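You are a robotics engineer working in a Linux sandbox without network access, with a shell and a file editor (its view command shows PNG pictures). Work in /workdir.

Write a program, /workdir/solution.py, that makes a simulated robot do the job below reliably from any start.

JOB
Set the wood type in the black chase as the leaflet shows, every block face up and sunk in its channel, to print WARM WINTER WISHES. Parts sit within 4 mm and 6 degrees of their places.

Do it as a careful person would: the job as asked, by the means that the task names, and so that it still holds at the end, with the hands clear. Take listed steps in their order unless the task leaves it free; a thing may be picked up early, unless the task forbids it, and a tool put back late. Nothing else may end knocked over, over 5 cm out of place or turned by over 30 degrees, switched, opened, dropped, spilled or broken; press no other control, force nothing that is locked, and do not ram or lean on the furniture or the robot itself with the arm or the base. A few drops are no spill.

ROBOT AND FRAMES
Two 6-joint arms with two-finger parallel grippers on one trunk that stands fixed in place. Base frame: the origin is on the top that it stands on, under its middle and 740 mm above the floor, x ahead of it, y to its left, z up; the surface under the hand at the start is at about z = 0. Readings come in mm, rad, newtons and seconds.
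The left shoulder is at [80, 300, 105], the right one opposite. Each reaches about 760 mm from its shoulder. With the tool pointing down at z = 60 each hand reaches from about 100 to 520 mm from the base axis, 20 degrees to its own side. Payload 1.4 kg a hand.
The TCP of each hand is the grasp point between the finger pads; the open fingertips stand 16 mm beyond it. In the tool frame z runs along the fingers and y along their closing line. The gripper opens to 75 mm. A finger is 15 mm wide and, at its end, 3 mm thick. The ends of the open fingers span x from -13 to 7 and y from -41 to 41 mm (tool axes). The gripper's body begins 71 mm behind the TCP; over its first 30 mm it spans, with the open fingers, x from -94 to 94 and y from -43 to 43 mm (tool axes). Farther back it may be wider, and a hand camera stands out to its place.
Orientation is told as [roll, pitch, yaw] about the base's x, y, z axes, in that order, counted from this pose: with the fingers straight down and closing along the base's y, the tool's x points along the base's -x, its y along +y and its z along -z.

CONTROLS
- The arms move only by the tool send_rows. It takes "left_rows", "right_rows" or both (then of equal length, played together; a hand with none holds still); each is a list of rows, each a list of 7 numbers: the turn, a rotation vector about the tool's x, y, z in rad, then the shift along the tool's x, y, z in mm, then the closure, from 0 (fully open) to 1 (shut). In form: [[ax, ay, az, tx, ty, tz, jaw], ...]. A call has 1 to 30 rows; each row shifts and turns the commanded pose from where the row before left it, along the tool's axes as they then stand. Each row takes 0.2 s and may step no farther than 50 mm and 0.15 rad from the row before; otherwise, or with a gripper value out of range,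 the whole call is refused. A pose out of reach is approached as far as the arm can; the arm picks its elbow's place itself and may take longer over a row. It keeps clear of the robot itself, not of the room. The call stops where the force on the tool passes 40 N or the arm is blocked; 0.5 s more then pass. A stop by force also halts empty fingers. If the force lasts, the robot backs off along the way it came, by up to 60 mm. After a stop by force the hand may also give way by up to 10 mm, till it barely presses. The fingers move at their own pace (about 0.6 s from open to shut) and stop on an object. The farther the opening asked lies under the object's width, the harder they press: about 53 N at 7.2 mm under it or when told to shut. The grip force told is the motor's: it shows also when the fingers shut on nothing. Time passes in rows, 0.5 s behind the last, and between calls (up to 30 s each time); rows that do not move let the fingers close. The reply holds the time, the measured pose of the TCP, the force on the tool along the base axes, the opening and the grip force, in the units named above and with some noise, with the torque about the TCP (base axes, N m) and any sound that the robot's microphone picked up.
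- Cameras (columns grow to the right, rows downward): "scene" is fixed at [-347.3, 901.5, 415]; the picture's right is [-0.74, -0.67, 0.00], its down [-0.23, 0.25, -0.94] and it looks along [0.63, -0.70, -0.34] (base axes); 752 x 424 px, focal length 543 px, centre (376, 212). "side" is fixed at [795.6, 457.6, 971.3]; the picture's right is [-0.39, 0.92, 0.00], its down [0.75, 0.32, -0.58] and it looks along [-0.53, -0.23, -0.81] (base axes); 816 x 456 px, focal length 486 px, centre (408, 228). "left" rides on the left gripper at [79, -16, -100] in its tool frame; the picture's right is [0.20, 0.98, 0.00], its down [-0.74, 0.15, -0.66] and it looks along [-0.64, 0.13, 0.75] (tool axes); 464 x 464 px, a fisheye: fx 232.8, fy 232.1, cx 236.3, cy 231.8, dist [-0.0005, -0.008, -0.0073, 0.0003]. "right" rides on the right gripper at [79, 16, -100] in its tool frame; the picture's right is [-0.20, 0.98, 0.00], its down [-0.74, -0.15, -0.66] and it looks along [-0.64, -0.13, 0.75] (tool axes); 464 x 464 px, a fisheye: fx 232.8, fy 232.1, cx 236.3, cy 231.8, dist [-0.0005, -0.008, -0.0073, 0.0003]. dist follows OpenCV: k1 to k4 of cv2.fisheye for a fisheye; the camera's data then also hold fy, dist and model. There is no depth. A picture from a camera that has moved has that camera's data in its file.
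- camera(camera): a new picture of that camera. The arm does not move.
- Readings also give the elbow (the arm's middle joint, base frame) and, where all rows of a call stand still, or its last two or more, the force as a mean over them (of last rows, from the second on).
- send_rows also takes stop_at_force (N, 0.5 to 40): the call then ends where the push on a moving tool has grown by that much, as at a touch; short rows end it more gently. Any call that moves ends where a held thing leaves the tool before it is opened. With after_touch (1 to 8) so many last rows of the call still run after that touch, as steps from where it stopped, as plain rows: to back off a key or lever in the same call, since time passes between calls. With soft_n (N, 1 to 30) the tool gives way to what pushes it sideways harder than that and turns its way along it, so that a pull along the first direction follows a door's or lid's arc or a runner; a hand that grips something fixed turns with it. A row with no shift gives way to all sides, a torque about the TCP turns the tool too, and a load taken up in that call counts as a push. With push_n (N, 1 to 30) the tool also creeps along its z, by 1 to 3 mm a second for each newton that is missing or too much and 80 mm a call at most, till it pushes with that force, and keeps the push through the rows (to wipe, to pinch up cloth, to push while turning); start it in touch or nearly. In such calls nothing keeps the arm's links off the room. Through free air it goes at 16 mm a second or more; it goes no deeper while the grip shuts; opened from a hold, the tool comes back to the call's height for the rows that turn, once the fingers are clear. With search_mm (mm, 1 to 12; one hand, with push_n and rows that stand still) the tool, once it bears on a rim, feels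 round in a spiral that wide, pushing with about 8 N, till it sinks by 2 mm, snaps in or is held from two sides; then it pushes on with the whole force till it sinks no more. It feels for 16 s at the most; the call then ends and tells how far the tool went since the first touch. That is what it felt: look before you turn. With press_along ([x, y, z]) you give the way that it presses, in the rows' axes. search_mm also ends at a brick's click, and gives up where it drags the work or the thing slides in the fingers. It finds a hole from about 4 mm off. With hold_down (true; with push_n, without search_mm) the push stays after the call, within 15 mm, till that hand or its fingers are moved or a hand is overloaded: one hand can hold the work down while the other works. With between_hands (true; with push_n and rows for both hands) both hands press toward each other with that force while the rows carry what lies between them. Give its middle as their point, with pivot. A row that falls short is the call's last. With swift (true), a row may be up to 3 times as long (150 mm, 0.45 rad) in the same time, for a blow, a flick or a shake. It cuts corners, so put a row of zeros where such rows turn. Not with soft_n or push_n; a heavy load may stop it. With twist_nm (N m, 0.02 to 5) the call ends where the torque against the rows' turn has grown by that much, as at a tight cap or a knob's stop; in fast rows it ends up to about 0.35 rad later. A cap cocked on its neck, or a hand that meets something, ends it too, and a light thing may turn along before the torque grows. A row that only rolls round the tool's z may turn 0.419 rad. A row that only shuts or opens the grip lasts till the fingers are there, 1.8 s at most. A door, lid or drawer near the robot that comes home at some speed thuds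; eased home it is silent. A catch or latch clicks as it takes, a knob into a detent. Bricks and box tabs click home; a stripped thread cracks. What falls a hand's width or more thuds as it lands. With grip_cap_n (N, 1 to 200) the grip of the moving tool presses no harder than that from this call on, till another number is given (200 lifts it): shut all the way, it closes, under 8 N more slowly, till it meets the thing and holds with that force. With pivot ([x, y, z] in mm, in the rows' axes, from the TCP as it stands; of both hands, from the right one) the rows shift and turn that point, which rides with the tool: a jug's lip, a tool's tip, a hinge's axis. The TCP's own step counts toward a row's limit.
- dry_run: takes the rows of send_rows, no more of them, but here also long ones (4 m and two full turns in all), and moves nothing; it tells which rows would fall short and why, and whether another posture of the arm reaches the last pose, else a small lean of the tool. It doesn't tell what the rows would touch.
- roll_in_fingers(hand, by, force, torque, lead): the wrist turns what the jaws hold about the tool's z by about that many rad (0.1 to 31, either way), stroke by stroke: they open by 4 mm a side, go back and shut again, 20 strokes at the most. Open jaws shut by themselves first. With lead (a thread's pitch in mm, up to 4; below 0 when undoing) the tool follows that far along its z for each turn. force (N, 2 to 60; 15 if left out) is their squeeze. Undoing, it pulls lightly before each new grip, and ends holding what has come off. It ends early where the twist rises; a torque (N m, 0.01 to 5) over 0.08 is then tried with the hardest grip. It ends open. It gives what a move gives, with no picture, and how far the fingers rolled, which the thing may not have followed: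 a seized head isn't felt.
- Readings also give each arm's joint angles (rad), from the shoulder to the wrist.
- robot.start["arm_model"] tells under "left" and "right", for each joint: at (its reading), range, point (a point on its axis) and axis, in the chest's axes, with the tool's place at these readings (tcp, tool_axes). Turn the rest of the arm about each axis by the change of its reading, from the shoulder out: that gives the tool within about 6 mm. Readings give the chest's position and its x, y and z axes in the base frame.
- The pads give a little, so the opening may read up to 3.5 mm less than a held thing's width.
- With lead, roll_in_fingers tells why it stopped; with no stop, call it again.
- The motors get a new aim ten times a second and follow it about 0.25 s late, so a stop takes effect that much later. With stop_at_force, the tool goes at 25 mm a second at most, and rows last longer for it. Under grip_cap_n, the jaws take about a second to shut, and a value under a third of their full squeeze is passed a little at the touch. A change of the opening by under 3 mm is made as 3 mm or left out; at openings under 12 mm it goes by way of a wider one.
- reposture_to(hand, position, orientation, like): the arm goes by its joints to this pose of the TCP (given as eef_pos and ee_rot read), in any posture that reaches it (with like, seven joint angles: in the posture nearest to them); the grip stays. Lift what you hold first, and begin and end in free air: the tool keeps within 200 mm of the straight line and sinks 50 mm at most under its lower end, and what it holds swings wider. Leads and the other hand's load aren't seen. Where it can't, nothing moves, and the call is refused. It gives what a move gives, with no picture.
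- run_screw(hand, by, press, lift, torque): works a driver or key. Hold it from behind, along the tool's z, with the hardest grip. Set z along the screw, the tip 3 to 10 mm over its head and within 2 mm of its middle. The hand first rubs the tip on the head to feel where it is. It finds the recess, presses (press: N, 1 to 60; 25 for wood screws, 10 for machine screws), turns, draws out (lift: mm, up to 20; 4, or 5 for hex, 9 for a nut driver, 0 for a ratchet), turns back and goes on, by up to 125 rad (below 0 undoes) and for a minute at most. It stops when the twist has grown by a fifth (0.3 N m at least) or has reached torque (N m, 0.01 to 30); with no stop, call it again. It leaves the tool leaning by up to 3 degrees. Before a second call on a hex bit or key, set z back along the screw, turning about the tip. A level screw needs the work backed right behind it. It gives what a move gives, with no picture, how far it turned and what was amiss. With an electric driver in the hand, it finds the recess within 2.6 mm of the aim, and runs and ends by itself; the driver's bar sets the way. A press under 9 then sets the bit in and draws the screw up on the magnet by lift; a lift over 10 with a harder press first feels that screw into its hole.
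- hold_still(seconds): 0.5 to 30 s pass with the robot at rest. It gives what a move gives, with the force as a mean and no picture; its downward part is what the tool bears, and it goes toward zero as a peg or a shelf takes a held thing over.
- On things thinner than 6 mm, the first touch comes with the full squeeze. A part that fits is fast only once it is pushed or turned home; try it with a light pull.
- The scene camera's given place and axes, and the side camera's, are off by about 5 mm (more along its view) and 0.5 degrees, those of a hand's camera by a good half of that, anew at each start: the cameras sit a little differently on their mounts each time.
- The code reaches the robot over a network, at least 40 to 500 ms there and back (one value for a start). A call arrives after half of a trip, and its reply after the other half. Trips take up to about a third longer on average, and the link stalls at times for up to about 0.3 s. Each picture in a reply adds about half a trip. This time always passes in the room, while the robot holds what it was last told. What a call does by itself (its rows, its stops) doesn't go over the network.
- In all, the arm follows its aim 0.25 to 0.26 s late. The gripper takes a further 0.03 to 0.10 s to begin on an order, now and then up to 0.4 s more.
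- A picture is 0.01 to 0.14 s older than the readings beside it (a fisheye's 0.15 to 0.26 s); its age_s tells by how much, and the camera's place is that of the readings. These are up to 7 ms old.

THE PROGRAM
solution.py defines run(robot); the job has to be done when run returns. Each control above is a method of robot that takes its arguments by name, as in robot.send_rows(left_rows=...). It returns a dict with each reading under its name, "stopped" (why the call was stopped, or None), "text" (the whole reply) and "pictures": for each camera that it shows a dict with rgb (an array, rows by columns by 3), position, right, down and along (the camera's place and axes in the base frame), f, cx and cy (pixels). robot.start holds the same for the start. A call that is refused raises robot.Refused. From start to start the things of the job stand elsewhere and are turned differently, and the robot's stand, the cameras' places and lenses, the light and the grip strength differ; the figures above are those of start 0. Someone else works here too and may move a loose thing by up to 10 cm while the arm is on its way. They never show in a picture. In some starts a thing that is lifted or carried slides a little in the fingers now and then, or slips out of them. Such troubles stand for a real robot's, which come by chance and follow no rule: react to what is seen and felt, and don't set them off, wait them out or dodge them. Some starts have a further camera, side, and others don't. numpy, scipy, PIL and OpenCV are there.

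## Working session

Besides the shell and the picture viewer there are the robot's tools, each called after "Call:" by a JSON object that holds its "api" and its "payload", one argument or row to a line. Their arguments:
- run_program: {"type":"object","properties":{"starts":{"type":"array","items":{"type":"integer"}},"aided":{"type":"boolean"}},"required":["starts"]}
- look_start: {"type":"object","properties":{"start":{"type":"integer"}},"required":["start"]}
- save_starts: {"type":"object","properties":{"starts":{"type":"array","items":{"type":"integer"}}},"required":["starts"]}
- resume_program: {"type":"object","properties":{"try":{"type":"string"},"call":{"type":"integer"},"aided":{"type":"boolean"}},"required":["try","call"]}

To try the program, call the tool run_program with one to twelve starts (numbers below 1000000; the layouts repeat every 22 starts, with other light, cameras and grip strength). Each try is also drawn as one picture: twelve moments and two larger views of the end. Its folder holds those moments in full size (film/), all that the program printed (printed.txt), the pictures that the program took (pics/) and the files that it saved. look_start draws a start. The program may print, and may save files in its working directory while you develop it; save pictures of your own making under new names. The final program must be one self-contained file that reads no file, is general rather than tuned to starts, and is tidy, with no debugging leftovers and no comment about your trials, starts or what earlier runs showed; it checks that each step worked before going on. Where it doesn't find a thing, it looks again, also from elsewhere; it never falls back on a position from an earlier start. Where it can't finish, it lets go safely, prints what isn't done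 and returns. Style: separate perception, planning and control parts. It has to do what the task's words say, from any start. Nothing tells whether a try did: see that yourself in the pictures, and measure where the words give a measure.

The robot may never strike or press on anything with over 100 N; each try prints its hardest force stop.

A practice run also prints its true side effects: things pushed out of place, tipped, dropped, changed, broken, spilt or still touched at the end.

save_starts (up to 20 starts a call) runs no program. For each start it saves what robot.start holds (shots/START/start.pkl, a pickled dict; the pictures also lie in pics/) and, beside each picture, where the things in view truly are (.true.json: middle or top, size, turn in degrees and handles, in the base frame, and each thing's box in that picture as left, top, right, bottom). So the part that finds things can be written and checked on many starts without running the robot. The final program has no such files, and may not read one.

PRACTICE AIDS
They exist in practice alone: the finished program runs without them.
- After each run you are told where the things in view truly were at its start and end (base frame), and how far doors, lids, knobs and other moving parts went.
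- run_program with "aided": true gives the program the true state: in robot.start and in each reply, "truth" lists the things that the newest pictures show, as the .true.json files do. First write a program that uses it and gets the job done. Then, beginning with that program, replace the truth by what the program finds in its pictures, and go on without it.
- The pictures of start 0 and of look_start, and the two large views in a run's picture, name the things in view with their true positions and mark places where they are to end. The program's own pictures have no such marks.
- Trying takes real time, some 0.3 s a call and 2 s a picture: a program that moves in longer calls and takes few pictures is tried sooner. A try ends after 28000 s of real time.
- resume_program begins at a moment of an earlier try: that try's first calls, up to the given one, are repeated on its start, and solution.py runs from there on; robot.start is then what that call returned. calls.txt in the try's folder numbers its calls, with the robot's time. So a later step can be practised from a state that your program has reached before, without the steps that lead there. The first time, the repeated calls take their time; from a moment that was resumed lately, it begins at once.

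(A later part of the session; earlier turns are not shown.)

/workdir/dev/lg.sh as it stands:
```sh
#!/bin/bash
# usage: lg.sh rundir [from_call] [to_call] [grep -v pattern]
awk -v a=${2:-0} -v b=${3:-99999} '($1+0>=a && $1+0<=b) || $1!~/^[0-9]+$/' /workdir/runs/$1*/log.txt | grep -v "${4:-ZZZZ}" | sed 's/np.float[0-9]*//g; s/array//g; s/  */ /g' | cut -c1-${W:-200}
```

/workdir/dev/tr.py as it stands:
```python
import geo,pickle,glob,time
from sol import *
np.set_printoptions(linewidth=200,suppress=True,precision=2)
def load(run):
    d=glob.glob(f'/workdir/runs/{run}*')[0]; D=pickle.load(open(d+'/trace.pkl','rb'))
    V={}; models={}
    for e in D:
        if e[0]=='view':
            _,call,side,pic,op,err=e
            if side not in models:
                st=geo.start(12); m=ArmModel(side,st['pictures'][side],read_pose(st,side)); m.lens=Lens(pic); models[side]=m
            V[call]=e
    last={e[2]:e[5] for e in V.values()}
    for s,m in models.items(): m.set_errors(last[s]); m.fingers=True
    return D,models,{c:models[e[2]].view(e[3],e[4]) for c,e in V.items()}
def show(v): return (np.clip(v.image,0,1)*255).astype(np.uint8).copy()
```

```bash
cd /workdir; dev/lg.sh 010_start12 60 190 "study\|block \|   open\|   mv" | cut -c1-170 | tail -48; dev/lg.sh 010_start3 0 20 calib; grep -h "END\|leaflet\|fingers (" runs/010*/log.txt | sed 's/np.float64//'
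```

```text
 91 273.1 calib (333.6 25.5 15.7 | 0.0 0.0 1.0) [([ 3, 3, -1, 7, -19, 11, 11, 13, 5, 41, -9, -56, 1, -1, 2, -3, 2, 2]), ([ -3, -3, 3, 0, -12, 1, 1, 14, -3, -24, 45, 13, 2
 91 273.1 PLAN far border ('left', 'set', (1.4), '(431.1 286.0 11.5 | 0.0 0.0 -88.6)', '->', '(436.1 27.3 15.2 | 0.0 0.0 91.0)', 'grip', '(0.7 -0.0 15.9 | 180.0 8.6 -0.0)
 94 281.6 sight = ((0.098), (1.0), '(-0.2 -0.3 0.9 | 5.3 -0.1 -0.2)')
 103 299.3 held (0.7 -0.4 -0.3 | 0.2 -0.5 -0.1)
 103 299.3 chase ((0.01), (0.67), '(-1.2 -0.4 0.8 | -0.2 0.2 -0.3)')
 112 313.8 chase ((0.08), (0.62), '(0.9 0.7 0.7 | -0.4 0.3 0.3)')
 112 313.8 sight = ((0.093), (1.0), '(-2.6 1.0 1.0 | -0.3 0.7 -0.3)')
 112 313.8 SET far border (-0.9 0.2 0.8 | -0.9 -0.3 179.9)
 112 313.8 PLAN near border ('right', 'set', (1.6), '(527.6 -292.7 11.5 | 0.0 0.0 -40.4)', '->', '(230.8 24.0 15.2 | 0.0 0.0 90.9)', 'grip', '(-0.7 0.0 15.9 | 180.0 8.6 1
 115 323.3 sight = None
 115 323.3 LOSE = (527.6 -292.7 11.5 | 0.0 0.0 -40.4)
 115 323.3 PLAN near border ('right', 'set', (0.5), '(483.1 -328.9 11.5 | 0.0 0.0 -39.9)', '->', '(230.8 24.0 15.2 | 0.0 0.0 90.9)', 'grip', '(1.0 0.0 15.0 | 180.0 0.0 18
 117 327.3 sight = ((0.088), (1.0), '(-0.2 -1.7 1.6 | 1.3 0.3 0.0)')
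 123 341.0 held (0.4 -0.8 -0.8 | -2.5 0.9 -0.2)
 123 341.0 chase ((0.0), (0.61), '(-0.1 -0.6 0.2 | -0.4 0.2 0.0)')
 132 356.1 chase ((0.0), (0.55), '(0.8 -2.2 0.1 | -0.5 0.4 -0.3)')
 132 356.1 sight = ((0.088), (1.0), '(0.9 2.0 0.9 | -1.2 -0.1 0.3)')
 132 356.1 SET near border (-2.3 0.0 -0.0 | -1.6 -0.0 -179.8)
 132 356.1 PLAN * of *WARM* ('right', 'set', (0.2), '(450.1 -400.6 11.5 | 0.0 0.0 -119.0)', '->', '(390.5 -61.3 15.2 | 0.0 0.0 90.6)', 'grip', '(1.0 0.0 15.0 | 180.0 0.0 
 135 366.4 sight * ((0.109), (1.0), '(0.7 -1.9 0.5 | -0.7 -0.9 -0.3)')
 142 382.2 held (-1.6 -0.3 0.8 | -0.5 3.2 -0.6)
 142 382.2 chase ((0.0), (0.28), '(-1.5 1.9 0.9 | -0.3 0.4 0.5)')
 149 394.3 chase ((0.03), (0.32), '(1.5 -1.1 1.1 | -0.1 0.2 -0.4)')
 149 394.3 sight * ((0.197), (1.0), '(-2.7 1.7 7.5 | -3.0 2.6 -2.9)')
 151 397.1 PLAN * of *WARM* ('right', 'set', (1.2), '(390.3 -63.3 21.6 | -3.2 2.5 87.9)', '->', '(390.6 -60.5 15.2 | 0.0 0.0 90.7)', 'grip', '(-0.7 0.0 15.9 | 180.0 8.6 1
 153 399.9 sight * ((0.127), (1.0), '(4.4 -0.0 -4.2 | 3.4 -3.8 2.2)')
 161 411.3 held (-0.7 -0.2 -1.6 | -1.1 5.3 -0.6)
 161 411.3 chase ((0.0), (0.34), '(-1.1 1.3 0.4 | -0.3 0.2 0.4)')
 171 426.7 chase ((0.01), (0.43), '(1.3 -0.9 1.0 | -0.1 0.3 -0.3)')
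 171 426.7 sight * None
 173 429.5 PLAN * of *WARM* ('right', 'set', (3.5), '(391.5 -60.2 15.2 | 0.0 -0.1 91.1)', '->', '(391.0 -59.9 15.2 | 0.0 0.0 90.8)', 'grip', '(1.0 0.0 15.0 | 180.0 0.0 18
 175 432.4 sight * None
 175 432.4 LOSE * (391.5 -60.2 15.2 | 0.0 -0.1 91.1)
 175 432.4 PLAN * of *WARM* ('right', 'regrip', (4.1), '(99.1 -67.6 11.5 | 0.0 0.0 -69.5)', '->', '(146.4 -166.4 11.5 | 0.0 0.0 15.0)', 'grip', '(0.0 1.0 15.0 | -180.0 0.
 177 437.9 sight * ((0.087), (1.0), '(-0.1 -0.9 0.9 | 0.0 0.1 0.2)')
 187 455.0 END cpu 69 pics 56
 3 4.4 mv l 7 [364. 151. 111.] err [ 0. 0. -2.7] [ 3 9 0 1 -7 2] F [1.0, -0.2, -0.8] w 75.0 
 4 4.4 search_chase None
 5 7.3 mv l 6 [295. 54. 113.] err [ 0.2 -1.4 -0.7] [ 1 9 -10 5 -7 -3] F [3.5, -3.5, 0.7] w 75.0 
 6 7.3 search_chase None
 7 10.6 mv l 8 [343. 96. 112.] err [-0.9 1. -1. ] [-1 -2 8 -2 3 -1] F [2.1, -3.1, 0.0] w 75.0 
 8 10.6 search_chase None
 9 15.6 mv l 16 [330. 77. 114.] err [-1. -0.4 -0. ] [-1 0 0 2 -4 3] F [-2.4, -0.3, -0.4] w 75.0 
 10 15.6 search_chase None
 11 19.0 mv l 9 [398. 264. 113.] err [ 0.9 -0.2 -0.5] [-4 4 -4 0 8 -1] F [-4.0, 0.0, -2.3] w 75.0 
 12 19.0 search_chase None
 13 23.0 mv r 11 [ 291. -189. 120.] err [ 0.1 -0.8 0.4] [-6 -3 2 -1 6 -3] F [0.7, -0.4, 1.2] w 75.0 
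 14 23.0 search_chase ((0.0), (0.8), '(336.2 -180.5 17.7 | -0.6 -2.1 -0.7)')
 14 23.0 END cpu 21 pics 6
  14   31.4 fingers ((0.0), array([-1.57,  2.64,  3.2 ,  0.  ,  0.  ,  0.  ]))
  14   31.4 leaflet (172.6 -8.9 -15.7 | 0.0 0.0 1.7)
  31   87.9 fingers ((0.0), array([-1.32, -2.18,  2.47,  0.  ,  0.  ,  0.  ]))
 143  326.9 END cpu 54 pics 34
  14   31.7 fingers ((0.0), array([ 2.22,  0.19,  5.06, -0.01,  0.  , -0.  ]))
  14   31.7 leaflet (161.8 21.8 -15.7 | 0.0 0.0 -3.6)
  34   98.2 fingers ((0.0), array([ 0.7 , -0.72,  2.43, -0.  ,  0.01,  0.  ]))
 187  455.0 END cpu 69 pics 56
  14   23.0 END cpu 21 pics 6
  24   46.9 fingers ((0.0), array([ 0.01,  0.52,  1.66,  0.  ,  0.  , -0.  ]))
  24   46.9 leaflet (181.8 15.1 -15.7 | 0.0 0.0 0.4)
  46  115.1 fingers ((0.0), array([-1.06, -3.15, -0.87,  0.  ,  0.  , -0.01]))
 126  271.9 END cpu 46 pics 32
```

```bash
cd /workdir; sed -i 's/^def load(run):/def load(run):\n    "views by call"/' dev/tr.py; grep -h -B3 "SETBACK" runs/010_start{7,1}/log.txt | grep -v "   mv\|open" | cut -c1-150; dev/lg.sh 010_start7 50 75 "study\|block \|calib"
```

```text
 104  241.0 SETBACK <run_path>.Setback: the block in the fingers cannot be made out
--
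 120  264.2 SETBACK <run_path>.Setback: the block in the fingers cannot be made out
--
  94  241.2   chase (np.float64(0.01), np.float64(0.56), '(0.2 0.7 0.8 | -0.2 0.1 0.1)')
  94  241.2   sight = None
  94  241.2 SETBACK <run_path>.Setback: the block that was set cannot be made out
--
 122  288.0 SETBACK <run_path>.Setback: the block in the fingers cannot be made out
--
 135  308.1 SETBACK <run_path>.Setback: the block in the fingers cannot be made out
 50 144.0 open 35.0 35.0
 51 145.8 mv l 5 [295. 31. 28.] err [ 0.6 -1. 0.5] [ 0 5 -10 6 -3 3] F [0.4, -0.6, 1.6] w 35.0 
 52 147.0 open 0 15.7
 53 148.8 mv l 6 [296. 29. 60.] err [ 0.6 -1.1 -6.5] [-1 19 -1 -7 1 -1] F [-0.6, 1.0, -3.0] w 15.7 
 54 153.2 mv l 17 [442. 208. 62.] err [-0.3 0.6 -4.9] [ -1 3 15 -16 5 1] F [1.4, -1.2, 0.0] w 15.7 
 55 153.2 held (-0.9 0.2 -0.4 | -0.9 0.1 -0.6)
 55 153.2 chase ((0.03), (0.72), '(-1.3 1.7 0.4 | -0.0 0.4 0.3)')
 56 155.2 mv l 4 [437. 211. 45.] err [-1.1 0. -3.7] [-1 4 9 -8 1 -2] F [0.9, 0.9, 0.6] w 15.7 
 57 156.2 mv l 1 [435. 211. 45.] err [-3.3 -0.2 -3.3] [-3 1 9 1 3 2] F [0.7, 0.3, -3.6] w 15.7 
 58 157.2 mv l 1 [435. 211. 45.] err [-2.8 0.4 -2.9] [ 0 1 8 1 -1 -3] F [-0.6, 0.3, -2.5] w 15.7 
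 59 158.2 mv l 1 [436. 211. 47.] err [-2.5 0.3 -1.6] [ 1 0 5 3 -3 6] F [-3.3, 0.2, -3.4] w 15.7 
 60 161.8 mv l 14 [443. 210. 34.] err [ 1.2 -0.8 0.2] [ -2 -3 3 -10 1 3] F [-4.9, -0.3, -0.2] w 15.7 T
 61 162.9 open 29.0 29.0
 62 164.3 mv l 4 [442. 210. 55.] err [-0.5 0.4 -1.6] [ 1 1 5 -4 0 1] F [0.0, -0.4, -2.8] w 29.0 
 63 165.5 open 75.0 74.9
 64 165.5 chase ((0.01), (0.68), '(0.1 -0.1 0.8 | -0.0 0.3 -0.1)')
 64 165.5 sight = ((0.087), (1.0), '(1.1 0.8 0.2 | -3.9 0.1 0.0)')
 64 165.5 SET far border (-1.9 0.5 0.1 | -4.4 0.1 179.7)
 64 165.5 PLAN near border ('left', 'set', (2.7), '(515.1 500.6 11.5 | 0.0 0.0 -4.5)', '->', '(236.5 215.7 15.2 | 0.0 0.0 -92.1)', 'grip', '(-2.6 0.0 16.6 | 180.0 18.9 180.0)')
 64 165.5 open 75.0 74.9
 65 171.2 mv l 12 [508. 558. 106.] err [-0.2 -1.4 1.1] [-2 -9 12 -7 -1 1] F [-4.5, -4.0, -2.1] w 74.9 
 66 171.2 sight = ((0.078), (1.0), '(-0.2 0.3 2.4 | 0.9 -0.2 -0.0)')
 67 175.8 mv l 14 [513. 502. 60.] err [1.1 0.4 2.7] [ -1 0 -10 4 3 -2] F [-5.5, -2.8, -1.6] w 74.9 
 68 176.9 open 35.0 35.0
 69 178.7 mv l 5 [513. 500. 34.] err [ 0.5 -0.9 3.8] [-1 -7 -3 4 -3 0] F [4.1, 2.7, 1.4] w 35.0 
 70 179.7 mv l 1 [512. 500. 29.] err [-0.6 -1.2 -1.1] [-2 -2 8 -4 2 -3] F [-5.1, -2.8, 0.4] w 35.0 T
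 71 180.7 mv l 1 [511. 501. 30.] err [-0.8 0.2 -0.2] [ 2 -3 6 -3 -2 1] F [-5.8, -3.3, -1.1] w 35.0 T
 72 181.9 open 0 15.7
 73 183.7 mv l 6 [511. 501. 63.] err [-0.8 -0.6 -4.8] [ 0 2 15 -10 -2 3] F [-4.8, -2.5, -2.0] w 15.7 
 74 188.5 mv l 18 [237. 217. 68.] err [ 0.4 -1.1 -0.1] [-7 -2 2 -7 3 -3] F [2.9, 0.2, 1.3] w 15.7 
 75 188.5 held (0.2 0.3 0.0 | -0.6 0.5 -0.2)
 75 188.5 chase ((0.01), (0.56), '(0.3 -3.7 -0.4 | 0.1 0.4 -0.2)')
```

```bash
cd /workdir; ls; ls src dev; wc src/*.py; cat src/a_head.py src/b_facts.py src/b_glyphs_tail.py src/c_geometry.py
```

```text
dev
pics
runs
shots
solution.py
src
start0
view
dev:
blockfit.py
build.py
chase_xy.pkl
chasefit.py
explib.py
f1.py
f2.py
finger.pkl
fit12.pkl
g1.py
g2.py
g3.py
geo.py
glyph0.pkl
glyphs0.py
h1.py
h2.py
h3.py
h4.py
h5.py
h6.py
h7.py
i1.py
j1.py
k1.py
k2.py
k3.py
kin.py
lg.sh
m1.py
n1.py
n2.py
n3.py
n4.py
obs12.pkl
obs12b.pkl
p1.py
plot.py
q1.py
q2.py
q3.py
q4.py
q5.py
sight009.pkl
sol.py
tr.py
trace.py
views12.pkl
wglyph.py
x1.py

src:
a_head.py
b_facts.py
b_glyphs.py
b_glyphs_tail.py
c_geometry.py
d_fit.py
e_edges.py
f_calib.py
g_search.py
h_bench.py
i_plan.py
j_control.py
k_job.py
   15    82   540 src/a_head.py
   23   163  1162 src/b_facts.py
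   36   532  3263 src/b_glyphs.py
   30   293  1654 src/b_glyphs_tail.py
  130   700  5525 src/c_geometry.py
  195  1180  9571 src/d_fit.py
  112   860  6403 src/e_edges.py
   99   519  5035 src/f_calib.py
  230  1667 13240 src/g_search.py
  184  1016  8688 src/h_bench.py
  357  2398 19501 src/i_plan.py
  147   705  6848 src/j_control.py
  302  1283 13145 src/k_job.py
 1860 11398 94575 total
"""Set WARM WINTER WISHES in wood type, with two soft-jointed arms and their hand cameras.

The parts, in order: the job's facts, geometry, perception, planning, control, the job itself.
Lengths are in mm, angles in rad; poses are 4 x 4 matrices in the base frame unless told otherwise.
"""
from collections import Counter
from dataclasses import dataclass, field
from itertools import product

import cv2
import numpy as np
from numpy.linalg import inv, norm
from scipy.spatial import cKDTree
from scipy.spatial.transform import Rotation

# ======================================================================================
# The job's facts
# ======================================================================================

TYPE_HEIGHT, RELIEF = 23.0, 2.5  # of a block, and of the face that stands on its body
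LINE_DEPTH, BORDER_DEPTH, CHANNEL_PLAY = 34.0, 17.0, 1.5
DIAMOND_PITCH = 17.0

# The chase's frame: origin in the middle of its top, the red mark toward -x.
CHASE_TOP, CHANNEL_DEPTH = 15.7, 12.0
CHASE_OUTSIDE, CHASE_INSIDE = (126.75, 111.6), (111.75, 96.6)  # half sizes
RAILS = ((17.75, 37.75), (73.25, 93.25))  # x from and to, on either side of the middle
RED_MARK = (-124.4, -114.0, 35.5)  # x from and to, half its length

# The leaflet's steps. Each fills channels: x, half length, and the type from -y to +y, so that it reads in mirror.
STEPS = (((102.5, 96.6, "="), (-102.5, 96.6, "=")),
         ((55.5, 96.6, "*WARM*"),),
         ((0.0, 91.1, "WINTER"),),
         ((-55.5, 84.8, "WISHES"),))

TABLE_GREY, SHADED_WOOD, PALE_WOOD = (0.45, 0.46, 0.47), (0.36, 0.28, 0.17), (0.86, 0.77, 0.62)
BLACK, RED, GREEN = (0.29, 0.27, 0.26), (0.7, 0.3, 0.3), (0.28, 0.45, 0.33)

EITHER_WAY_UP = "=*I"
NEARLY_EITHER_WAY_UP = "HNS"

# A leaflet's frame: origin in the middle of its foot, facing -x.
LEAFLET_HALF_WIDTH, LEAFLET_LENGTH, LEAFLET_LEAN, LEAFLET_FOOTING = 210.0, 305.0, 0.51, 190.0

# The bench in the chase's frame: the stretch that belongs to this job, and what stands at the next workplace.
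WORKPLACE = ((-345.0, 345.0), (-570.0, 520.0))
NEXT_LEAFLET = (52.0, 698.0)
NEXT_THINGS = (((110, 275), (458, 570), 32), ((120, 265), (472, 556), 115), ((90, 220), (620, 830), 50))  # x, y, height

MAST = (((-48, 48), (-48, 48), (0, 70)), ((-30, 30), (-30, 30), (0, 900)))  # in the base frame

OTHER = {"left": "right", "right": "left"}

# The hand, in the tool's frame. A finger's points: x, distance out from its pad, z.
FINGER_BACK = ((8.0, 1.9, 12), (7.9, 4.9, -4), (8.1, 6.6, -14), (8.1, 19.1, -44))
FINGER_HEEL = ((-6.45, -0.7, 9), (-14.7, -0.7, 0), (-41.6, 1.1, -30))
FINGER_REST = ((7.5, 0, 16), (7.5, 1.5, 16), (-1, 0, 16), (-1, 1.5, 16), (8, 0, -20), (8, 25, -54), (8, 25, -66),
               (8, 0, -66), (-70, 1, -62), (-70, 25, -62))
FULL_OPENING = 75.0
PINCH = np.array([1.0, 0.0, 11.0])  # the middle of the pads' hold on a block

# Balls that fill the left arm, as x, y, z, radius: upper arm, forearm, wrist (each in its joint's frame), and hand.
LINK_BALLS = {1: [(0, 0, z, 42) for z in (0, 53, 106, 159, 212, 264)],
              2: [(-60, 0, z, 42) for z in (40, 90, 140, 190, 245)],
              4: [(0, 0, -35, 38), (0, 0, 0, 38), (0, 0, 40, 38)]}
HAND_BALLS = ([(x, y, -82, 27) for x in (-68, -40, -11) for y in (-36, 0, 36)]
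              + [(79, -16, -100, 25), (48, -8, -110, 20), (15, 0, -110, 22)])


# ======================================================================================
# Geometry
# ======================================================================================

X, Y, Z = 0, 1, 2


def shift(x=0.0, y=0.0, z=0.0):
    """Translation; arrays of values give an array of poses."""
    offset = np.stack(np.broadcast_arrays(x, y, z), -1)
    pose = np.tile(np.eye(4), offset.shape[:-1] + (1, 1))
    pose[..., :3, 3] = offset
    return pose


def turn(axis, angle):
    """Rotation about a coordinate axis; an array of angles gives an array of poses."""
    pose = np.tile(np.eye(4), np.shape(angle) + (1, 1))
    i, j = (axis + 1) % 3, (axis + 2) % 3
    pose[..., i, i] = pose[..., j, j] = np.cos(angle)
    pose[..., j, i] = np.sin(angle)
    pose[..., i, j] = -np.sin(angle)
    return pose


def to_pose(step):
    """The pose of a step, which is a shift followed by a rotation vector."""
    pose = shift(*step[:3])
    pose[:3, :3] = Rotation.from_rotvec(step[3:]).as_matrix()
    return pose


def to_step(pose):
    return np.r_[pose[:3, 3], Rotation.from_matrix(pose[:3, :3]).as_rotvec()]


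def carry(pose, points):
    """Points of a frame, told in the frame that its pose is given in."""
    return np.asarray(points) @ np.swapaxes(pose[..., :3, :3], -1, -2) + pose[..., None, :3, 3]


def adjoint(pose):
    """Matrix that tells a small step of a frame as a step of the frame it is given in."""
    rotation = pose[:3, :3]
    return np.block([[rotation, np.cross(pose[:3, 3], rotation.T).T], [np.zeros((3, 3)), rotation]])


def heading(pose, axis=X):
    return np.arctan2(pose[..., 1, axis], pose[..., 0, axis])


def levelled(pose, height):
    """The upright pose at this height with the same place and heading."""
    return shift(pose[0, 3], pose[1, 3], height) @ turn(Z, heading(pose))


def blend(first, second, part):
    return first @ to_pose(part * to_step(inv(first) @ second))


def box_distance(points, pose, half):
    """Signed distance of points from a box."""
    beyond = np.abs((points - pose[:3, 3]) @ pose[:3, :3]) - half
    return norm(np.maximum(beyond, 0), axis=-1) + np.minimum(beyond.max(-1), 0)


def box_crossing(origins, directions, low, high):
    """Ray parameters at which rays enter and leave boxes that lie along the axes."""
    directions = np.where(np.abs(directions) < 1e-9, 1e-9, directions)
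    a, b = (low - origins) / directions, (high - origins) / directions
    return np.minimum(a, b).max(-1), np.maximum(a, b).min(-1)


def spaced(corners, spacing, closed=False):
    """Points along a polyline, its corners among them, no farther apart than the spacing."""
    corners = np.asarray(corners, float)
    ends = np.roll(corners, -1, 0) if closed else corners[1:]
    pieces = [np.linspace(a, b, int(norm(b - a) / spacing) + 1, endpoint=False) for a, b in zip(corners, ends)]
    return np.vstack(pieces if closed else pieces + [corners[-1:]])


class Chain:
    """Kinematics of one arm. Joints: azimuth, shoulder, elbow, wrist pitch, wrist swing, roll."""

    UPPER, FORE, BEND, WRIST = 264.0, 252.2, 0.2402, 74.1
    SHOULDER_OUT = 20.0
    TOOL = shift(44.0, 0.0, 166.1)
    LOW = np.array([-2.58, -1.536, 0.035, -1.536, -1.536, -2.059])
    HIGH = np.array([2.58, 2.059, 3.054, 1.536, 1.536, 2.059])
    AXES = ((Z, 1), (Y, 1), (Y, 1), (Y, 1), (X, -1), (Z, 1))

    def __init__(self, side):
        self.side = side
        self.root = np.array([60.0, 300.0 * side, 105.0])
        self.links = [shift(*self.root), shift(self.SHOULDER_OUT), shift(z=self.UPPER),
                      shift(-self.FORE * np.sin(self.BEND), 0, self.FORE * np.cos(self.BEND)),
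                      shift(z=self.WRIST), np.eye(4)]

    def frames(self, joints):
        """The frame behind each joint, then the tool's."""
        frames = [np.eye(4)]
        for link, (axis, sign), angle in zip(self.links, self.AXES, np.moveaxis(joints, -1, 0)):
            frames.append(frames[-1] @ link @ turn(axis, sign * angle))
        return frames[1:] + [frames[-1] @ self.TOOL]

    def tool(self, joints):
        return self.frames(joints)[-1]

    def twists(self, joints):
        """Per joint (columns), the step of the base frame that a turn of it gives the tool."""
        axes = [(frame[:3, 3], sign * frame[:3, axis]) for frame, (axis, sign) in zip(self.frames(joints), self.AXES)]
        return np.array([np.r_[np.cross(point, axis), axis] for point, axis in axes]).T

    def joints(self, tool):
        """Joint angles for poses of the tool; NaN where the arm is too short."""
        wrist = (tool @ inv(self.TOOL))[..., :3, 3] - self.root
        azimuth = np.arctan2(wrist[..., 1], wrist[..., 0])
        local = turn(Z, -azimuth) @ tool
        swing = np.arcsin(np.clip(local[..., 1, 2], -1, 1))
        pitch = np.arctan2(local[..., 0, 2], local[..., 2, 2]) % (2 * np.pi)
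        roll = heading(turn(X, swing) @ turn(Y, -pitch) @ local)
        out = np.hypot(wrist[..., 0], wrist[..., 1]) - self.SHOULDER_OUT - self.WRIST * np.sin(pitch)
        up = wrist[..., 2] - self.WRIST * np.cos(pitch)
        cosine = (out ** 2 + up ** 2 - self.UPPER ** 2 - self.FORE ** 2) / (2 * self.UPPER * self.FORE)
        elbow = np.where(np.abs(cosine) <= 1, np.arccos(np.clip(cosine, -1, 1)), np.nan)
        shoulder = np.arctan2(out, up) - np.arctan2(self.FORE * np.sin(elbow), self.UPPER + self.FORE * np.cos(elbow))
        elbow = elbow + self.BEND
        return np.stack([azimuth, shoulder, elbow, pitch - shoulder - elbow, swing, roll], -1)
```

```bash
cd /workdir; cat src/d_fit.py src/e_edges.py src/f_calib.py
```

```text
# ======================================================================================
# Perception
# ======================================================================================

class Lens:
    """The fisheye of a hand camera."""

    def __init__(self, picture):
        self.focal = np.array([picture["f"], picture["fy"]])
        self.centre = np.array([picture["cx"], picture["cy"]])
        self.distortion = np.r_[np.asarray(picture["dist"])[::-1], 1.0]
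        self.size = np.array(picture["rgb"].shape[1::-1])
        offsets = (np.stack(np.meshgrid(*map(np.arange, self.size)), -1) - self.centre) / self.focal
        angle = radius = norm(offsets, axis=-1, keepdims=True) + 1e-9
        for _ in range(5):
            angle = radius / np.polyval(self.distortion, angle ** 2)
        self.rays = np.concatenate([offsets * np.sin(angle) / radius, np.cos(angle)], -1)

    def project(self, points):
        radius = np.hypot(points[..., :1], points[..., 1:2]) + 1e-9
        angle = np.minimum(np.arctan2(radius, points[..., 2:]), 1.6)
        return points[..., :2] * (angle * np.polyval(self.distortion, angle ** 2) / radius) * self.focal + self.centre


@dataclass(eq=False)
class View:
    """A picture of a hand camera."""
    side: str
    lens: Lens
    image: np.ndarray
    clear: np.ndarray  # 1 where the picture shows the room, 0 where it shows the hand
    joints: np.ndarray  # as read
    pose: np.ndarray  # of the camera, as well as it is known

    def pixels(self, points):
        return self.lens.project((points - self.pose[:3, 3]) @ self.pose[:3, :3])

    def shows(self, points):
        return sample(self.clear, self.pixels(points)) > 0.99


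def sample(image, pixels, interpolation=cv2.INTER_LINEAR):
    """The image's values at these pixels; 0 outside it."""
    flat = np.float32(pixels).reshape(-1, 2)
    padded = np.pad(flat, ((0, 256 - len(flat) % 256), (0, 0))).reshape(-1, 256, 2)
    values = cv2.remap(image, padded, None, interpolation).reshape((-1,) + image.shape[2:])
    return values[:len(flat)].reshape(pixels.shape[:-1] + image.shape[2:])


def blur(image, sigma):
    return cv2.GaussianBlur(image, (0, 0), sigma) if sigma else image


# ---- Blocks: draw the block as the camera would see it, compare, and adjust its pose ----

BACKDROP, END, FLANK, UNDERSIDE, SHOULDER, WALL, FACE = range(7)
FINE = 4  # drawing is done this much finer than the picture
SOFTNESS = 0.7  # of the pictures, in pixels
SHADOW_WIDTH = 10.0  # of the soft edges of shadows, in mm
CAREFUL = (2.5, 2.5, 1.5, 1.5, 0.7, 0.7, 0, 0)  # added blur, round by round


class Sort:
    """One kind of block. Its frame: origin in the middle, x along the line, y to the letter's head, z face up."""

    def __init__(self, name):
        self.name = name
        self.width, ink, outlines = TYPE_CASE[name]
        self.is_border = name == "="
        self.depth = BORDER_DEPTH if self.is_border else LINE_DEPTH
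        self.half = np.array([self.width, self.depth, TYPE_HEIGHT]) / 2
        self.outlines = [np.reshape(outline, (-1, 2)) for outline in outlines]
        self.glyph = [spaced(np.insert(outline, 2, self.half[Z], 1), 9, closed=True) for outline in self.outlines]
        foot = self.half * [(1, 1, -1), (-1, 1, -1), (-1, -1, -1), (1, -1, -1)]
        top = foot + (0, 0, TYPE_HEIGHT - RELIEF)
        self.corners = np.vstack([foot, foot * (1, 1, -1)])
        faces = [(UNDERSIDE, (0, 0, -1), foot), (SHOULDER, (0, 0, 1), top)]
        for i, normal in enumerate([(0, 1, 0), (-1, 0, 0), (0, -1, 0), (1, 0, 0)]):
            faces.append((END if i % 2 else FLANK, normal, [top[i], top[i - 3], foot[i - 3], foot[i]]))
        self.faces = [(part, np.array(normal), spaced(corners, 9, closed=True)) for part, normal, corners in faces]
        self.colours = np.array([TABLE_GREY, SHADED_WOOD, SHADED_WOOD, PALE_WOOD, PALE_WOOD, SHADED_WOOD, ink])

    def draw(self, lens, pose, corner, size):
        """How much of each pixel of a window each part of the block covers; the pose is in the camera's frame."""
        def trace(points):
            return np.int32(np.round(((lens.project(carry(pose, points)) - corner + 0.5) * FINE - 0.5) * 8))

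        eye = inv(pose)[:3, 3]
        parts = np.zeros(size[::-1] * FINE, np.uint8)
        for part, normal, outline in self.faces:
            if normal @ (eye - outline[0]) > 0:
                cv2.fillPoly(parts, [trace(outline)], part, shift=3)
        if eye[Z] > self.half[Z]:
            ends = [(trace(outline - (0, 0, RELIEF)), trace(outline)) for outline in self.glyph]
            for level in (0, 0.25, 0.5, 0.75, 1):
                layer = [np.int32(low + (high - low) * level) for low, high in ends]
                cv2.fillPoly(parts, layer, FACE if level == 1 else WALL, shift=3)
        cover = [cv2.resize(cv2.compare(parts, part, cv2.CMP_EQ), tuple(size), interpolation=cv2.INTER_AREA)
                 for part in range(len(self.colours))]
        return np.dstack(cover) / np.float32(255)


SORTS = {name: Sort(name) for name in TYPE_CASE}


@dataclass
class Sighting:
    """A thing's pose in the frame of a camera."""
    view: View
    relative: np.ndarray
    covariance: np.ndarray  # of a step in the thing's frame
    misfit: float
    sort: Sort = None
    share: float = 1.0  # how much of the thing the picture shows

    @property
    def pose(self):
        return self.view.pose @ self.relative


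def compare_block(view, sort, relative, softening, on_table):
    """The block as drawn, in the colours and shade that fit best, and its difference from the picture."""
    outline = view.lens.project(carry(relative, np.vstack([face[2] for face in sort.faces])))
    margin = 4 + 2 * softening
    corner = np.clip(outline.min(0) - margin, 0, view.lens.size).astype(int)
    size = np.clip(outline.max(0) + margin + 1, 0, view.lens.size).astype(int) - corner
    if size.min() < 8:
        return None
    window = np.s_[corner[1]:corner[1] + size[1], corner[0]:corner[0] + size[0]]
    cover = blur(sort.draw(view.lens, relative, corner, size), np.hypot(SOFTNESS, softening))
    wanted = cover[..., BACKDROP] < (0.98 if on_table else 0.1)
    if not on_table:
        wanted &= cover[..., SHOULDER:].sum(-1) > 0.1
    used = wanted & (blur(view.clear[window], softening) > 0.9)
    if used.sum() < 60:
        return None
    image = blur(view.image[window], softening)
    weight, shade = np.float32(used), np.ones(used.shape + (1,), np.float32)
    reach = SHADOW_WIDTH * view.lens.focal[0] / norm(relative[:3, 3])
    for _ in range(2):
        basis = (cover * shade)[used]
        weighted = basis.T * weight[used]
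        colours = np.linalg.solve(weighted @ basis + 2 * np.eye(len(sort.colours)),
                                  weighted @ image[used] + 2 * sort.colours)
        flat = cover @ np.float32(colours)
        shade = ((blur(weight * (flat * image).sum(-1), reach) + 1e-3)
                 / (blur(weight * (flat * flat).sum(-1), reach) + 1e-3))[..., None]
        contrast = norm(colours[SHOULDER]) * 0.7
        difference = (flat * shade - image) / contrast
        weight = np.float32(used / (1 + (difference ** 2).sum(-1) / 0.15 ** 2))
    oddness = norm(chroma(colours) - chroma(sort.colours), axis=1)[[SHOULDER, FACE]].max()
    dullness = max(0.0, 0.7 * ink_contrast(sort.colours) - ink_contrast(colours))
    misfit = np.sqrt((difference[used] ** 2).sum(-1).mean()) + dullness + max(0.0, oddness - 0.12)
    return flat * shade / contrast, difference, weight, view.lens.rays[window], misfit, used.sum() / wanted.sum()


def ink_contrast(colours):
    return norm(colours[SHOULDER] - colours[FACE]) / norm(colours[SHOULDER])


def chroma(colours):
    return colours / np.maximum(colours.sum(-1, keepdims=True), 1e-3)


def fit_block(view, sort, guess, leeway, on_table=True, rounds=CAREFUL):
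    """Sighting of a block near a guessed pose, from which it may differ by the leeway (a step in its own frame)."""
    start = relative = inv(view.pose) @ guess
    prior = np.diag(1 / np.square(leeway))
    for softening in rounds:
        compared = compare_block(view, sort, relative, softening, on_table)
        if compared is None:
            return None
        drawn, difference, weight, rays, misfit, share = compared
        used = weight > 0
        eye, rays = inv(relative)[:3, 3], rays[used] @ relative[:3, :3]
        high = sort.half - (0, 0, RELIEF / 2)
        points = np.clip(eye + rays * box_crossing(eye, rays, -sort.half, high)[0][:, None], -sort.half, high)
        flow = pixel_flow(view.lens, relative, points)
        down, right = (slope[used][..., None] for slope in np.gradient(drawn, axis=(0, 1)))
        jacobian = -(right * flow[:, None, 0] + down * flow[:, None, 1]).reshape(-1, 6)
        weighted = jacobian.T * np.repeat(weight[used], 3) / 0.15 ** 2 / (3 + 8 * softening ** 2)
        information = weighted @ jacobian
        pull = weighted @ difference[used].ravel() + prior @ to_step(inv(start) @ relative)
        relative = relative @ to_pose(-np.linalg.solve(information + prior, pull))
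    return Sighting(view, relative, inv(information + prior / 100), misfit, sort, share)


def pixel_flow(lens, relative, points):
    """How the pixels of a thing's points move with a step of the thing: an array of points x 2 x 6."""
    seen = carry(relative, points)
    pixels = lens.project(seen)
    flow = np.stack([(lens.project(seen + 0.01 * axis) - pixels) / 0.01 for axis in relative[:3, :3].T], -1)
    return np.concatenate([flow, np.cross(points[:, None], flow)], -1)


# ---- The chase and the fingers: slide their known edges onto the picture's ----

DARKER, LESS_WARM, LESS_RED = (-1 / 3, -1 / 3, -1 / 3), (-1, 0, 1), (-1, 1, 0)
BRIGHTER, UNSEEN = (1 / 3, 1 / 3, 1 / 3), (0, 0, 0)


class Edges:
    """Points on straight edges, with the change of colour that is met on stepping outward over each."""

    def __init__(self, segments, spacing):
        """A segment: start, end, outward direction, change where the wall under it shows, change where it does not."""
        rows = []
        for start, end, *rest in segments:
            start, end = np.array(start, float), np.array(end, float)
            count = max(2, round(norm(end - start) / spacing))
            rows += [(start + (end - start) * (i + 0.5) / count, (end - start) / norm(end - start), *rest)
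                     for i in range(count)]
        self.points, self.along, self.outward, self.onto_wall, self.onto_ground = (
            np.array(column, float) for column in zip(*rows))

    def find(self, view, relative, reach, blockers):
        """Which points are found, at which pixels, the outward directions there, and how many were looked for."""
        eye = inv(relative)[:3, 3]
        pixels, ahead, outside = (view.lens.project(carry(relative, self.points + step))
                                  for step in (0, self.along, self.outward))
        along = (ahead - pixels) / norm(ahead - pixels, axis=1, keepdims=True)
        across = along[:, ::-1] * (-1, 1)
        across *= np.sign(((outside - pixels) * across).sum(1, keepdims=True))
        wall_shows = ((eye - self.points) * self.outward).sum(1, keepdims=True) > 0.15 * abs(eye[Z])
        change = np.where(wall_shows, self.onto_wall, self.onto_ground)
        steps = np.arange(-reach - 1, reach + 1.1, 0.5)
        strip = (pixels[:, None, None] + across[:, None, None] * steps[:, None, None]
                 + along[:, None, None] * np.array([-1, 0, 1])[:, None])
        sought = change.any(1) & (sample(view.clear, strip).min((1, 2)) > 0.99)
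        for pose, half in blockers:
            ends = carry(inv(pose), np.vstack([self.points, eye]))
            enter, leave = box_crossing(ends[:-1], ends[-1] - ends[:-1], -half, half)
            sought &= (enter > leave) | (leave < 0)
        profile = np.einsum("psc,pc->ps", sample(view.image, strip, cv2.INTER_CUBIC).mean(2), change)
        slope = cv2.GaussianBlur(profile[:, 2:] - profile[:, :-2], (5, 1), 1)
        peak = slope.argmax(1)
        inner = np.clip(peak, 1, slope.shape[1] - 2)
        before, top, after = (slope[np.arange(len(peak)), inner + k] for k in (-1, 0, 1))
        offset = steps[inner + 1] + 0.25 * (before - after) / np.minimum(before - 2 * top + after, -1e-9)
        found = sought & (peak == inner) & (top > 0.015)
        return found, (pixels + across * offset[:, None])[found], across[found], sought.sum()

    def fit(self, view, guess, leeway, reaches, blockers=()):
        """Sighting near a guessed pose in the camera's frame. Blockers are boxes in the thing's frame."""
        relative, prior = guess, np.diag(1 / np.square(leeway))
        for reach in reaches:
            found, pixels, across, sought = self.find(view, relative, reach, blockers)
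            if found.sum() < 20:
                return None
            for _ in range(4):
                error = ((view.lens.project(carry(relative, self.points[found])) - pixels) * across).sum(1)
                jacobian = np.einsum("pk,pkj->pj", across, pixel_flow(view.lens, relative, self.points[found]))
                weighted = jacobian.T / ((reach / 6) ** 2 + error ** 2)
                information = weighted @ jacobian
                pull = weighted @ error + prior @ to_step(inv(guess) @ relative)
                relative = relative @ to_pose(-np.linalg.solve(information + prior, pull))
        return Sighting(view, relative, inv(information + prior / 100), 1 - (np.abs(error) < 0.8).sum() / sought,
                        share=sought / len(self.points))


def chase_edges():
    segments = []
    (length, breadth), end = CHASE_OUTSIDE, CHASE_INSIDE[Y]
    near, far, half = RED_MARK
    for sign in (1, -1):
        for low, high in RAILS:
            segments += [((x, 10 - end, 0), (x, end - 10, 0), (out, 0, 0), DARKER, LESS_WARM)
                         for x, out in ((sign * low, -sign), (sign * high, sign))]
            segments += [((x, y, 0), (x + sign * 7, y, 0), (0, np.sign(y), 0), LESS_WARM, LESS_WARM)
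                         for x in (sign * (low + 3), sign * (high - 10)) for y in (end, -end)]
        segments += [((near + 2, sign * half, 0), (far - 2, sign * half, 0), (0, sign, 0), LESS_RED, LESS_RED),
                     ((10 - length, sign * breadth, 0), (length - 10, sign * breadth, 0), (0, sign, 0), UNSEEN, BRIGHTER)]
    segments += [((x, 5 - half, 0), (x, half - 5, 0), (out, 0, 0), LESS_RED, LESS_RED) for x, out in ((near, -1), (far, 1))]
    return Edges(segments, 6)


def finger_points(points, opening):
    """A finger's points in the tool's frame, for either finger."""
    return [np.add(points, (0, opening / 2, 0)) * (1, sign, 1) for sign in (1, -1)]


def finger_edges():
    segments = []
    for line, outward in ((FINGER_BACK, 1), (FINGER_HEEL, -1)):
        for points, sign in zip(finger_points(line, FULL_OPENING), (1, -1)):
            segments += [(a, b, (0, sign * outward, 0), BRIGHTER, BRIGHTER) for a, b in zip(points, points[1:])]
    return Edges(segments, 2.5)


CHASE_EDGES, FINGER_EDGES = chase_edges(), finger_edges()


def sight_chase(view, guess, blocks=(), reaches=(9, 6, 4, 3)):
    """Sighting of the chase near a guessed pose, or None."""
    blockers = [(inv(guess) @ block.pose, block.sort.half + 1.5) for block in blocks]
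    found = CHASE_EDGES.fit(view, inv(view.pose) @ guess, (15, 15, 15, 0.07, 0.07, 0.07), reaches, blockers)
    return found if found and found.misfit < 0.25 and found.share > 0.15 else None


def sight_fingers(views, mount):
    """Sighting of the open fingers, which alone stay put through the pictures of a hand."""
    image = np.float32(np.percentile([view.image for view in views], 70, axis=0))
    still = View(views[0].side, views[0].lens, image, np.ones_like(views[0].clear), None, mount)
    found = FINGER_EDGES.fit(still, inv(mount), (3, 3, 4, 0.005, 0.005, 0.005), (9, 6, 4, 3, 2))
    return found if found and found.misfit < 0.3 else None


# ---- What the readings mean: each arm's errors, found from the things that its camera sees ----

class ArmModel:
    """Where a hand and its camera truly are for given joint readings."""

    BASE, OFFSETS, MOUNT = slice(0, 6), slice(6, 12), slice(12, 18)
    LEEWAY = np.r_[(6.0,) * 3, (0.015,) * 3, (0.015,) * 3, (0.04,) * 3, (2.0, 2.0, 4.0), (0.005,) * 3]

    def __init__(self, side, picture, tool):
        self.side = side
        self.chain = Chain(1 if side == "left" else -1)
        self.lens = Lens(picture)
        self.told_mount = inv(tool) @ told_pose(picture)
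        self.fingers = None  # their sighting
        self.set_errors(np.zeros(len(self.LEEWAY)))

    def set_errors(self, errors):
        self.errors = errors
        self.base = shift(*self.chain.root) @ to_pose(errors[self.BASE]) @ shift(*-self.chain.root)
        self.offsets = errors[self.OFFSETS]
        self.mount = self.told_mount @ to_pose(errors[self.MOUNT])

    def tool(self, joints):
        return self.base @ self.chain.tool(joints + self.offsets)

    def camera(self, joints):
        return self.tool(joints) @ self.mount

    def joints(self, tool):
        return self.chain.joints(inv(self.base) @ tool) - self.offsets

    def twists(self, joints):
        return adjoint(self.base) @ self.chain.twists(joints + self.offsets)

    def error_twists(self, joints):
        """Per error (columns), the step of the base frame that it gives the camera."""
        return np.hstack([adjoint(self.base @ shift(*self.chain.root)), self.twists(joints),
                          adjoint(self.camera(joints))])

    def view(self, picture, opening):
        joints = self.chain.joints(told_pose(picture) @ inv(self.told_mount))
        return View(self.side, self.lens, np.float32(picture["rgb"]) / 255, self.clear_of_hand(opening), joints,
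                    self.camera(joints))

    def clear_of_hand(self, opening):
        """1 for the pixels that neither the hand nor the lens's rim hides."""
        rays = self.lens.rays @ self.mount[:3, :3].T
        hidden = np.uint8((self.lens.rays[..., Z] < 0.495) | (-rays[..., X] > 1.55 * rays[..., Z]))
        for finger in finger_points(FINGER_BACK + FINGER_HEEL + FINGER_REST, opening):
            outline = self.lens.project(carry(inv(self.mount), finger))
            cv2.fillConvexPoly(hidden, cv2.convexHull(np.int32(outline.round())), 1)
        rim = 5 if self.fingers else 15
        return np.float32(1 - cv2.dilate(hidden, cv2.getStructuringElement(cv2.MORPH_ELLIPSE, (rim, rim))))


def told_pose(picture):
    pose = shift(*picture["position"])
    pose[:3, :3] = Rotation.from_matrix(np.transpose([picture[axis] for axis in ("right", "down", "along")])).as_matrix()
    return pose


def calibrate(models, landmarks):
    """Adjust the arms' errors and the places of things that lie flat till they agree with all sightings."""
    count = len(ArmModel.LEEWAY)
    span = {side: slice(i * count, (i + 1) * count) for i, side in enumerate(models)}
    first = count * len(models)
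    prior = np.r_[np.tile(ArmModel.LEEWAY, len(models)), np.tile((1e3, 1e3, 10), len(landmarks))] ** -2.0
    for tolerance in (1e4, 300, 30, 15, 15):
        errors = np.concatenate([model.errors for model in models.values()] + [np.zeros(3 * len(landmarks))])
        information, pull = np.diag(prior), prior * errors
        equations = []
        for side, model in models.items():
            if model.fingers:
                jacobian = np.zeros((6, len(prior)))
                jacobian[:, span[side]][:, model.MOUNT] = -adjoint(model.mount)
                equations.append((jacobian, to_step(inv(model.mount @ model.fingers.relative)), model.fingers.covariance))
        for i, landmark in enumerate(landmarks):
            inward = adjoint(inv(landmark.pose))
            for sighting in landmark.sightings:
                model, joints = models[sighting.view.side], sighting.view.joints
                twists = inward @ model.error_twists(joints)
                jacobian = np.zeros((6, len(prior)))
                jacobian[:, span[model.side]] = -twists
                jacobian[:, first + 3 * i:first + 3 * i + 3] = np.eye(6)[:, [0, 1, 5]]
                play = twists[:, model.OFFSETS] * 0.002
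                noise = 5 * sighting.covariance + play @ play.T + np.diag([0.05] * 3 + [0] * 3)
                equations.append((jacobian, to_step(inv(model.camera(joints) @ sighting.relative) @ landmark.pose), noise))
        for jacobian, error, noise in equations:
            weight = inv(noise)
            weight /= 1 + error @ weight @ error / tolerance
            information += jacobian.T @ weight @ jacobian
            pull += jacobian.T @ weight @ error
        step = -np.linalg.solve(information, pull)
        for side, model in models.items():
            model.set_errors(model.errors + step[span[side]])
        for landmark, (x, y, angle) in zip(landmarks, step[first:].reshape(-1, 3)):
            landmark.pose = landmark.pose @ shift(x, y) @ turn(Z, angle)
```

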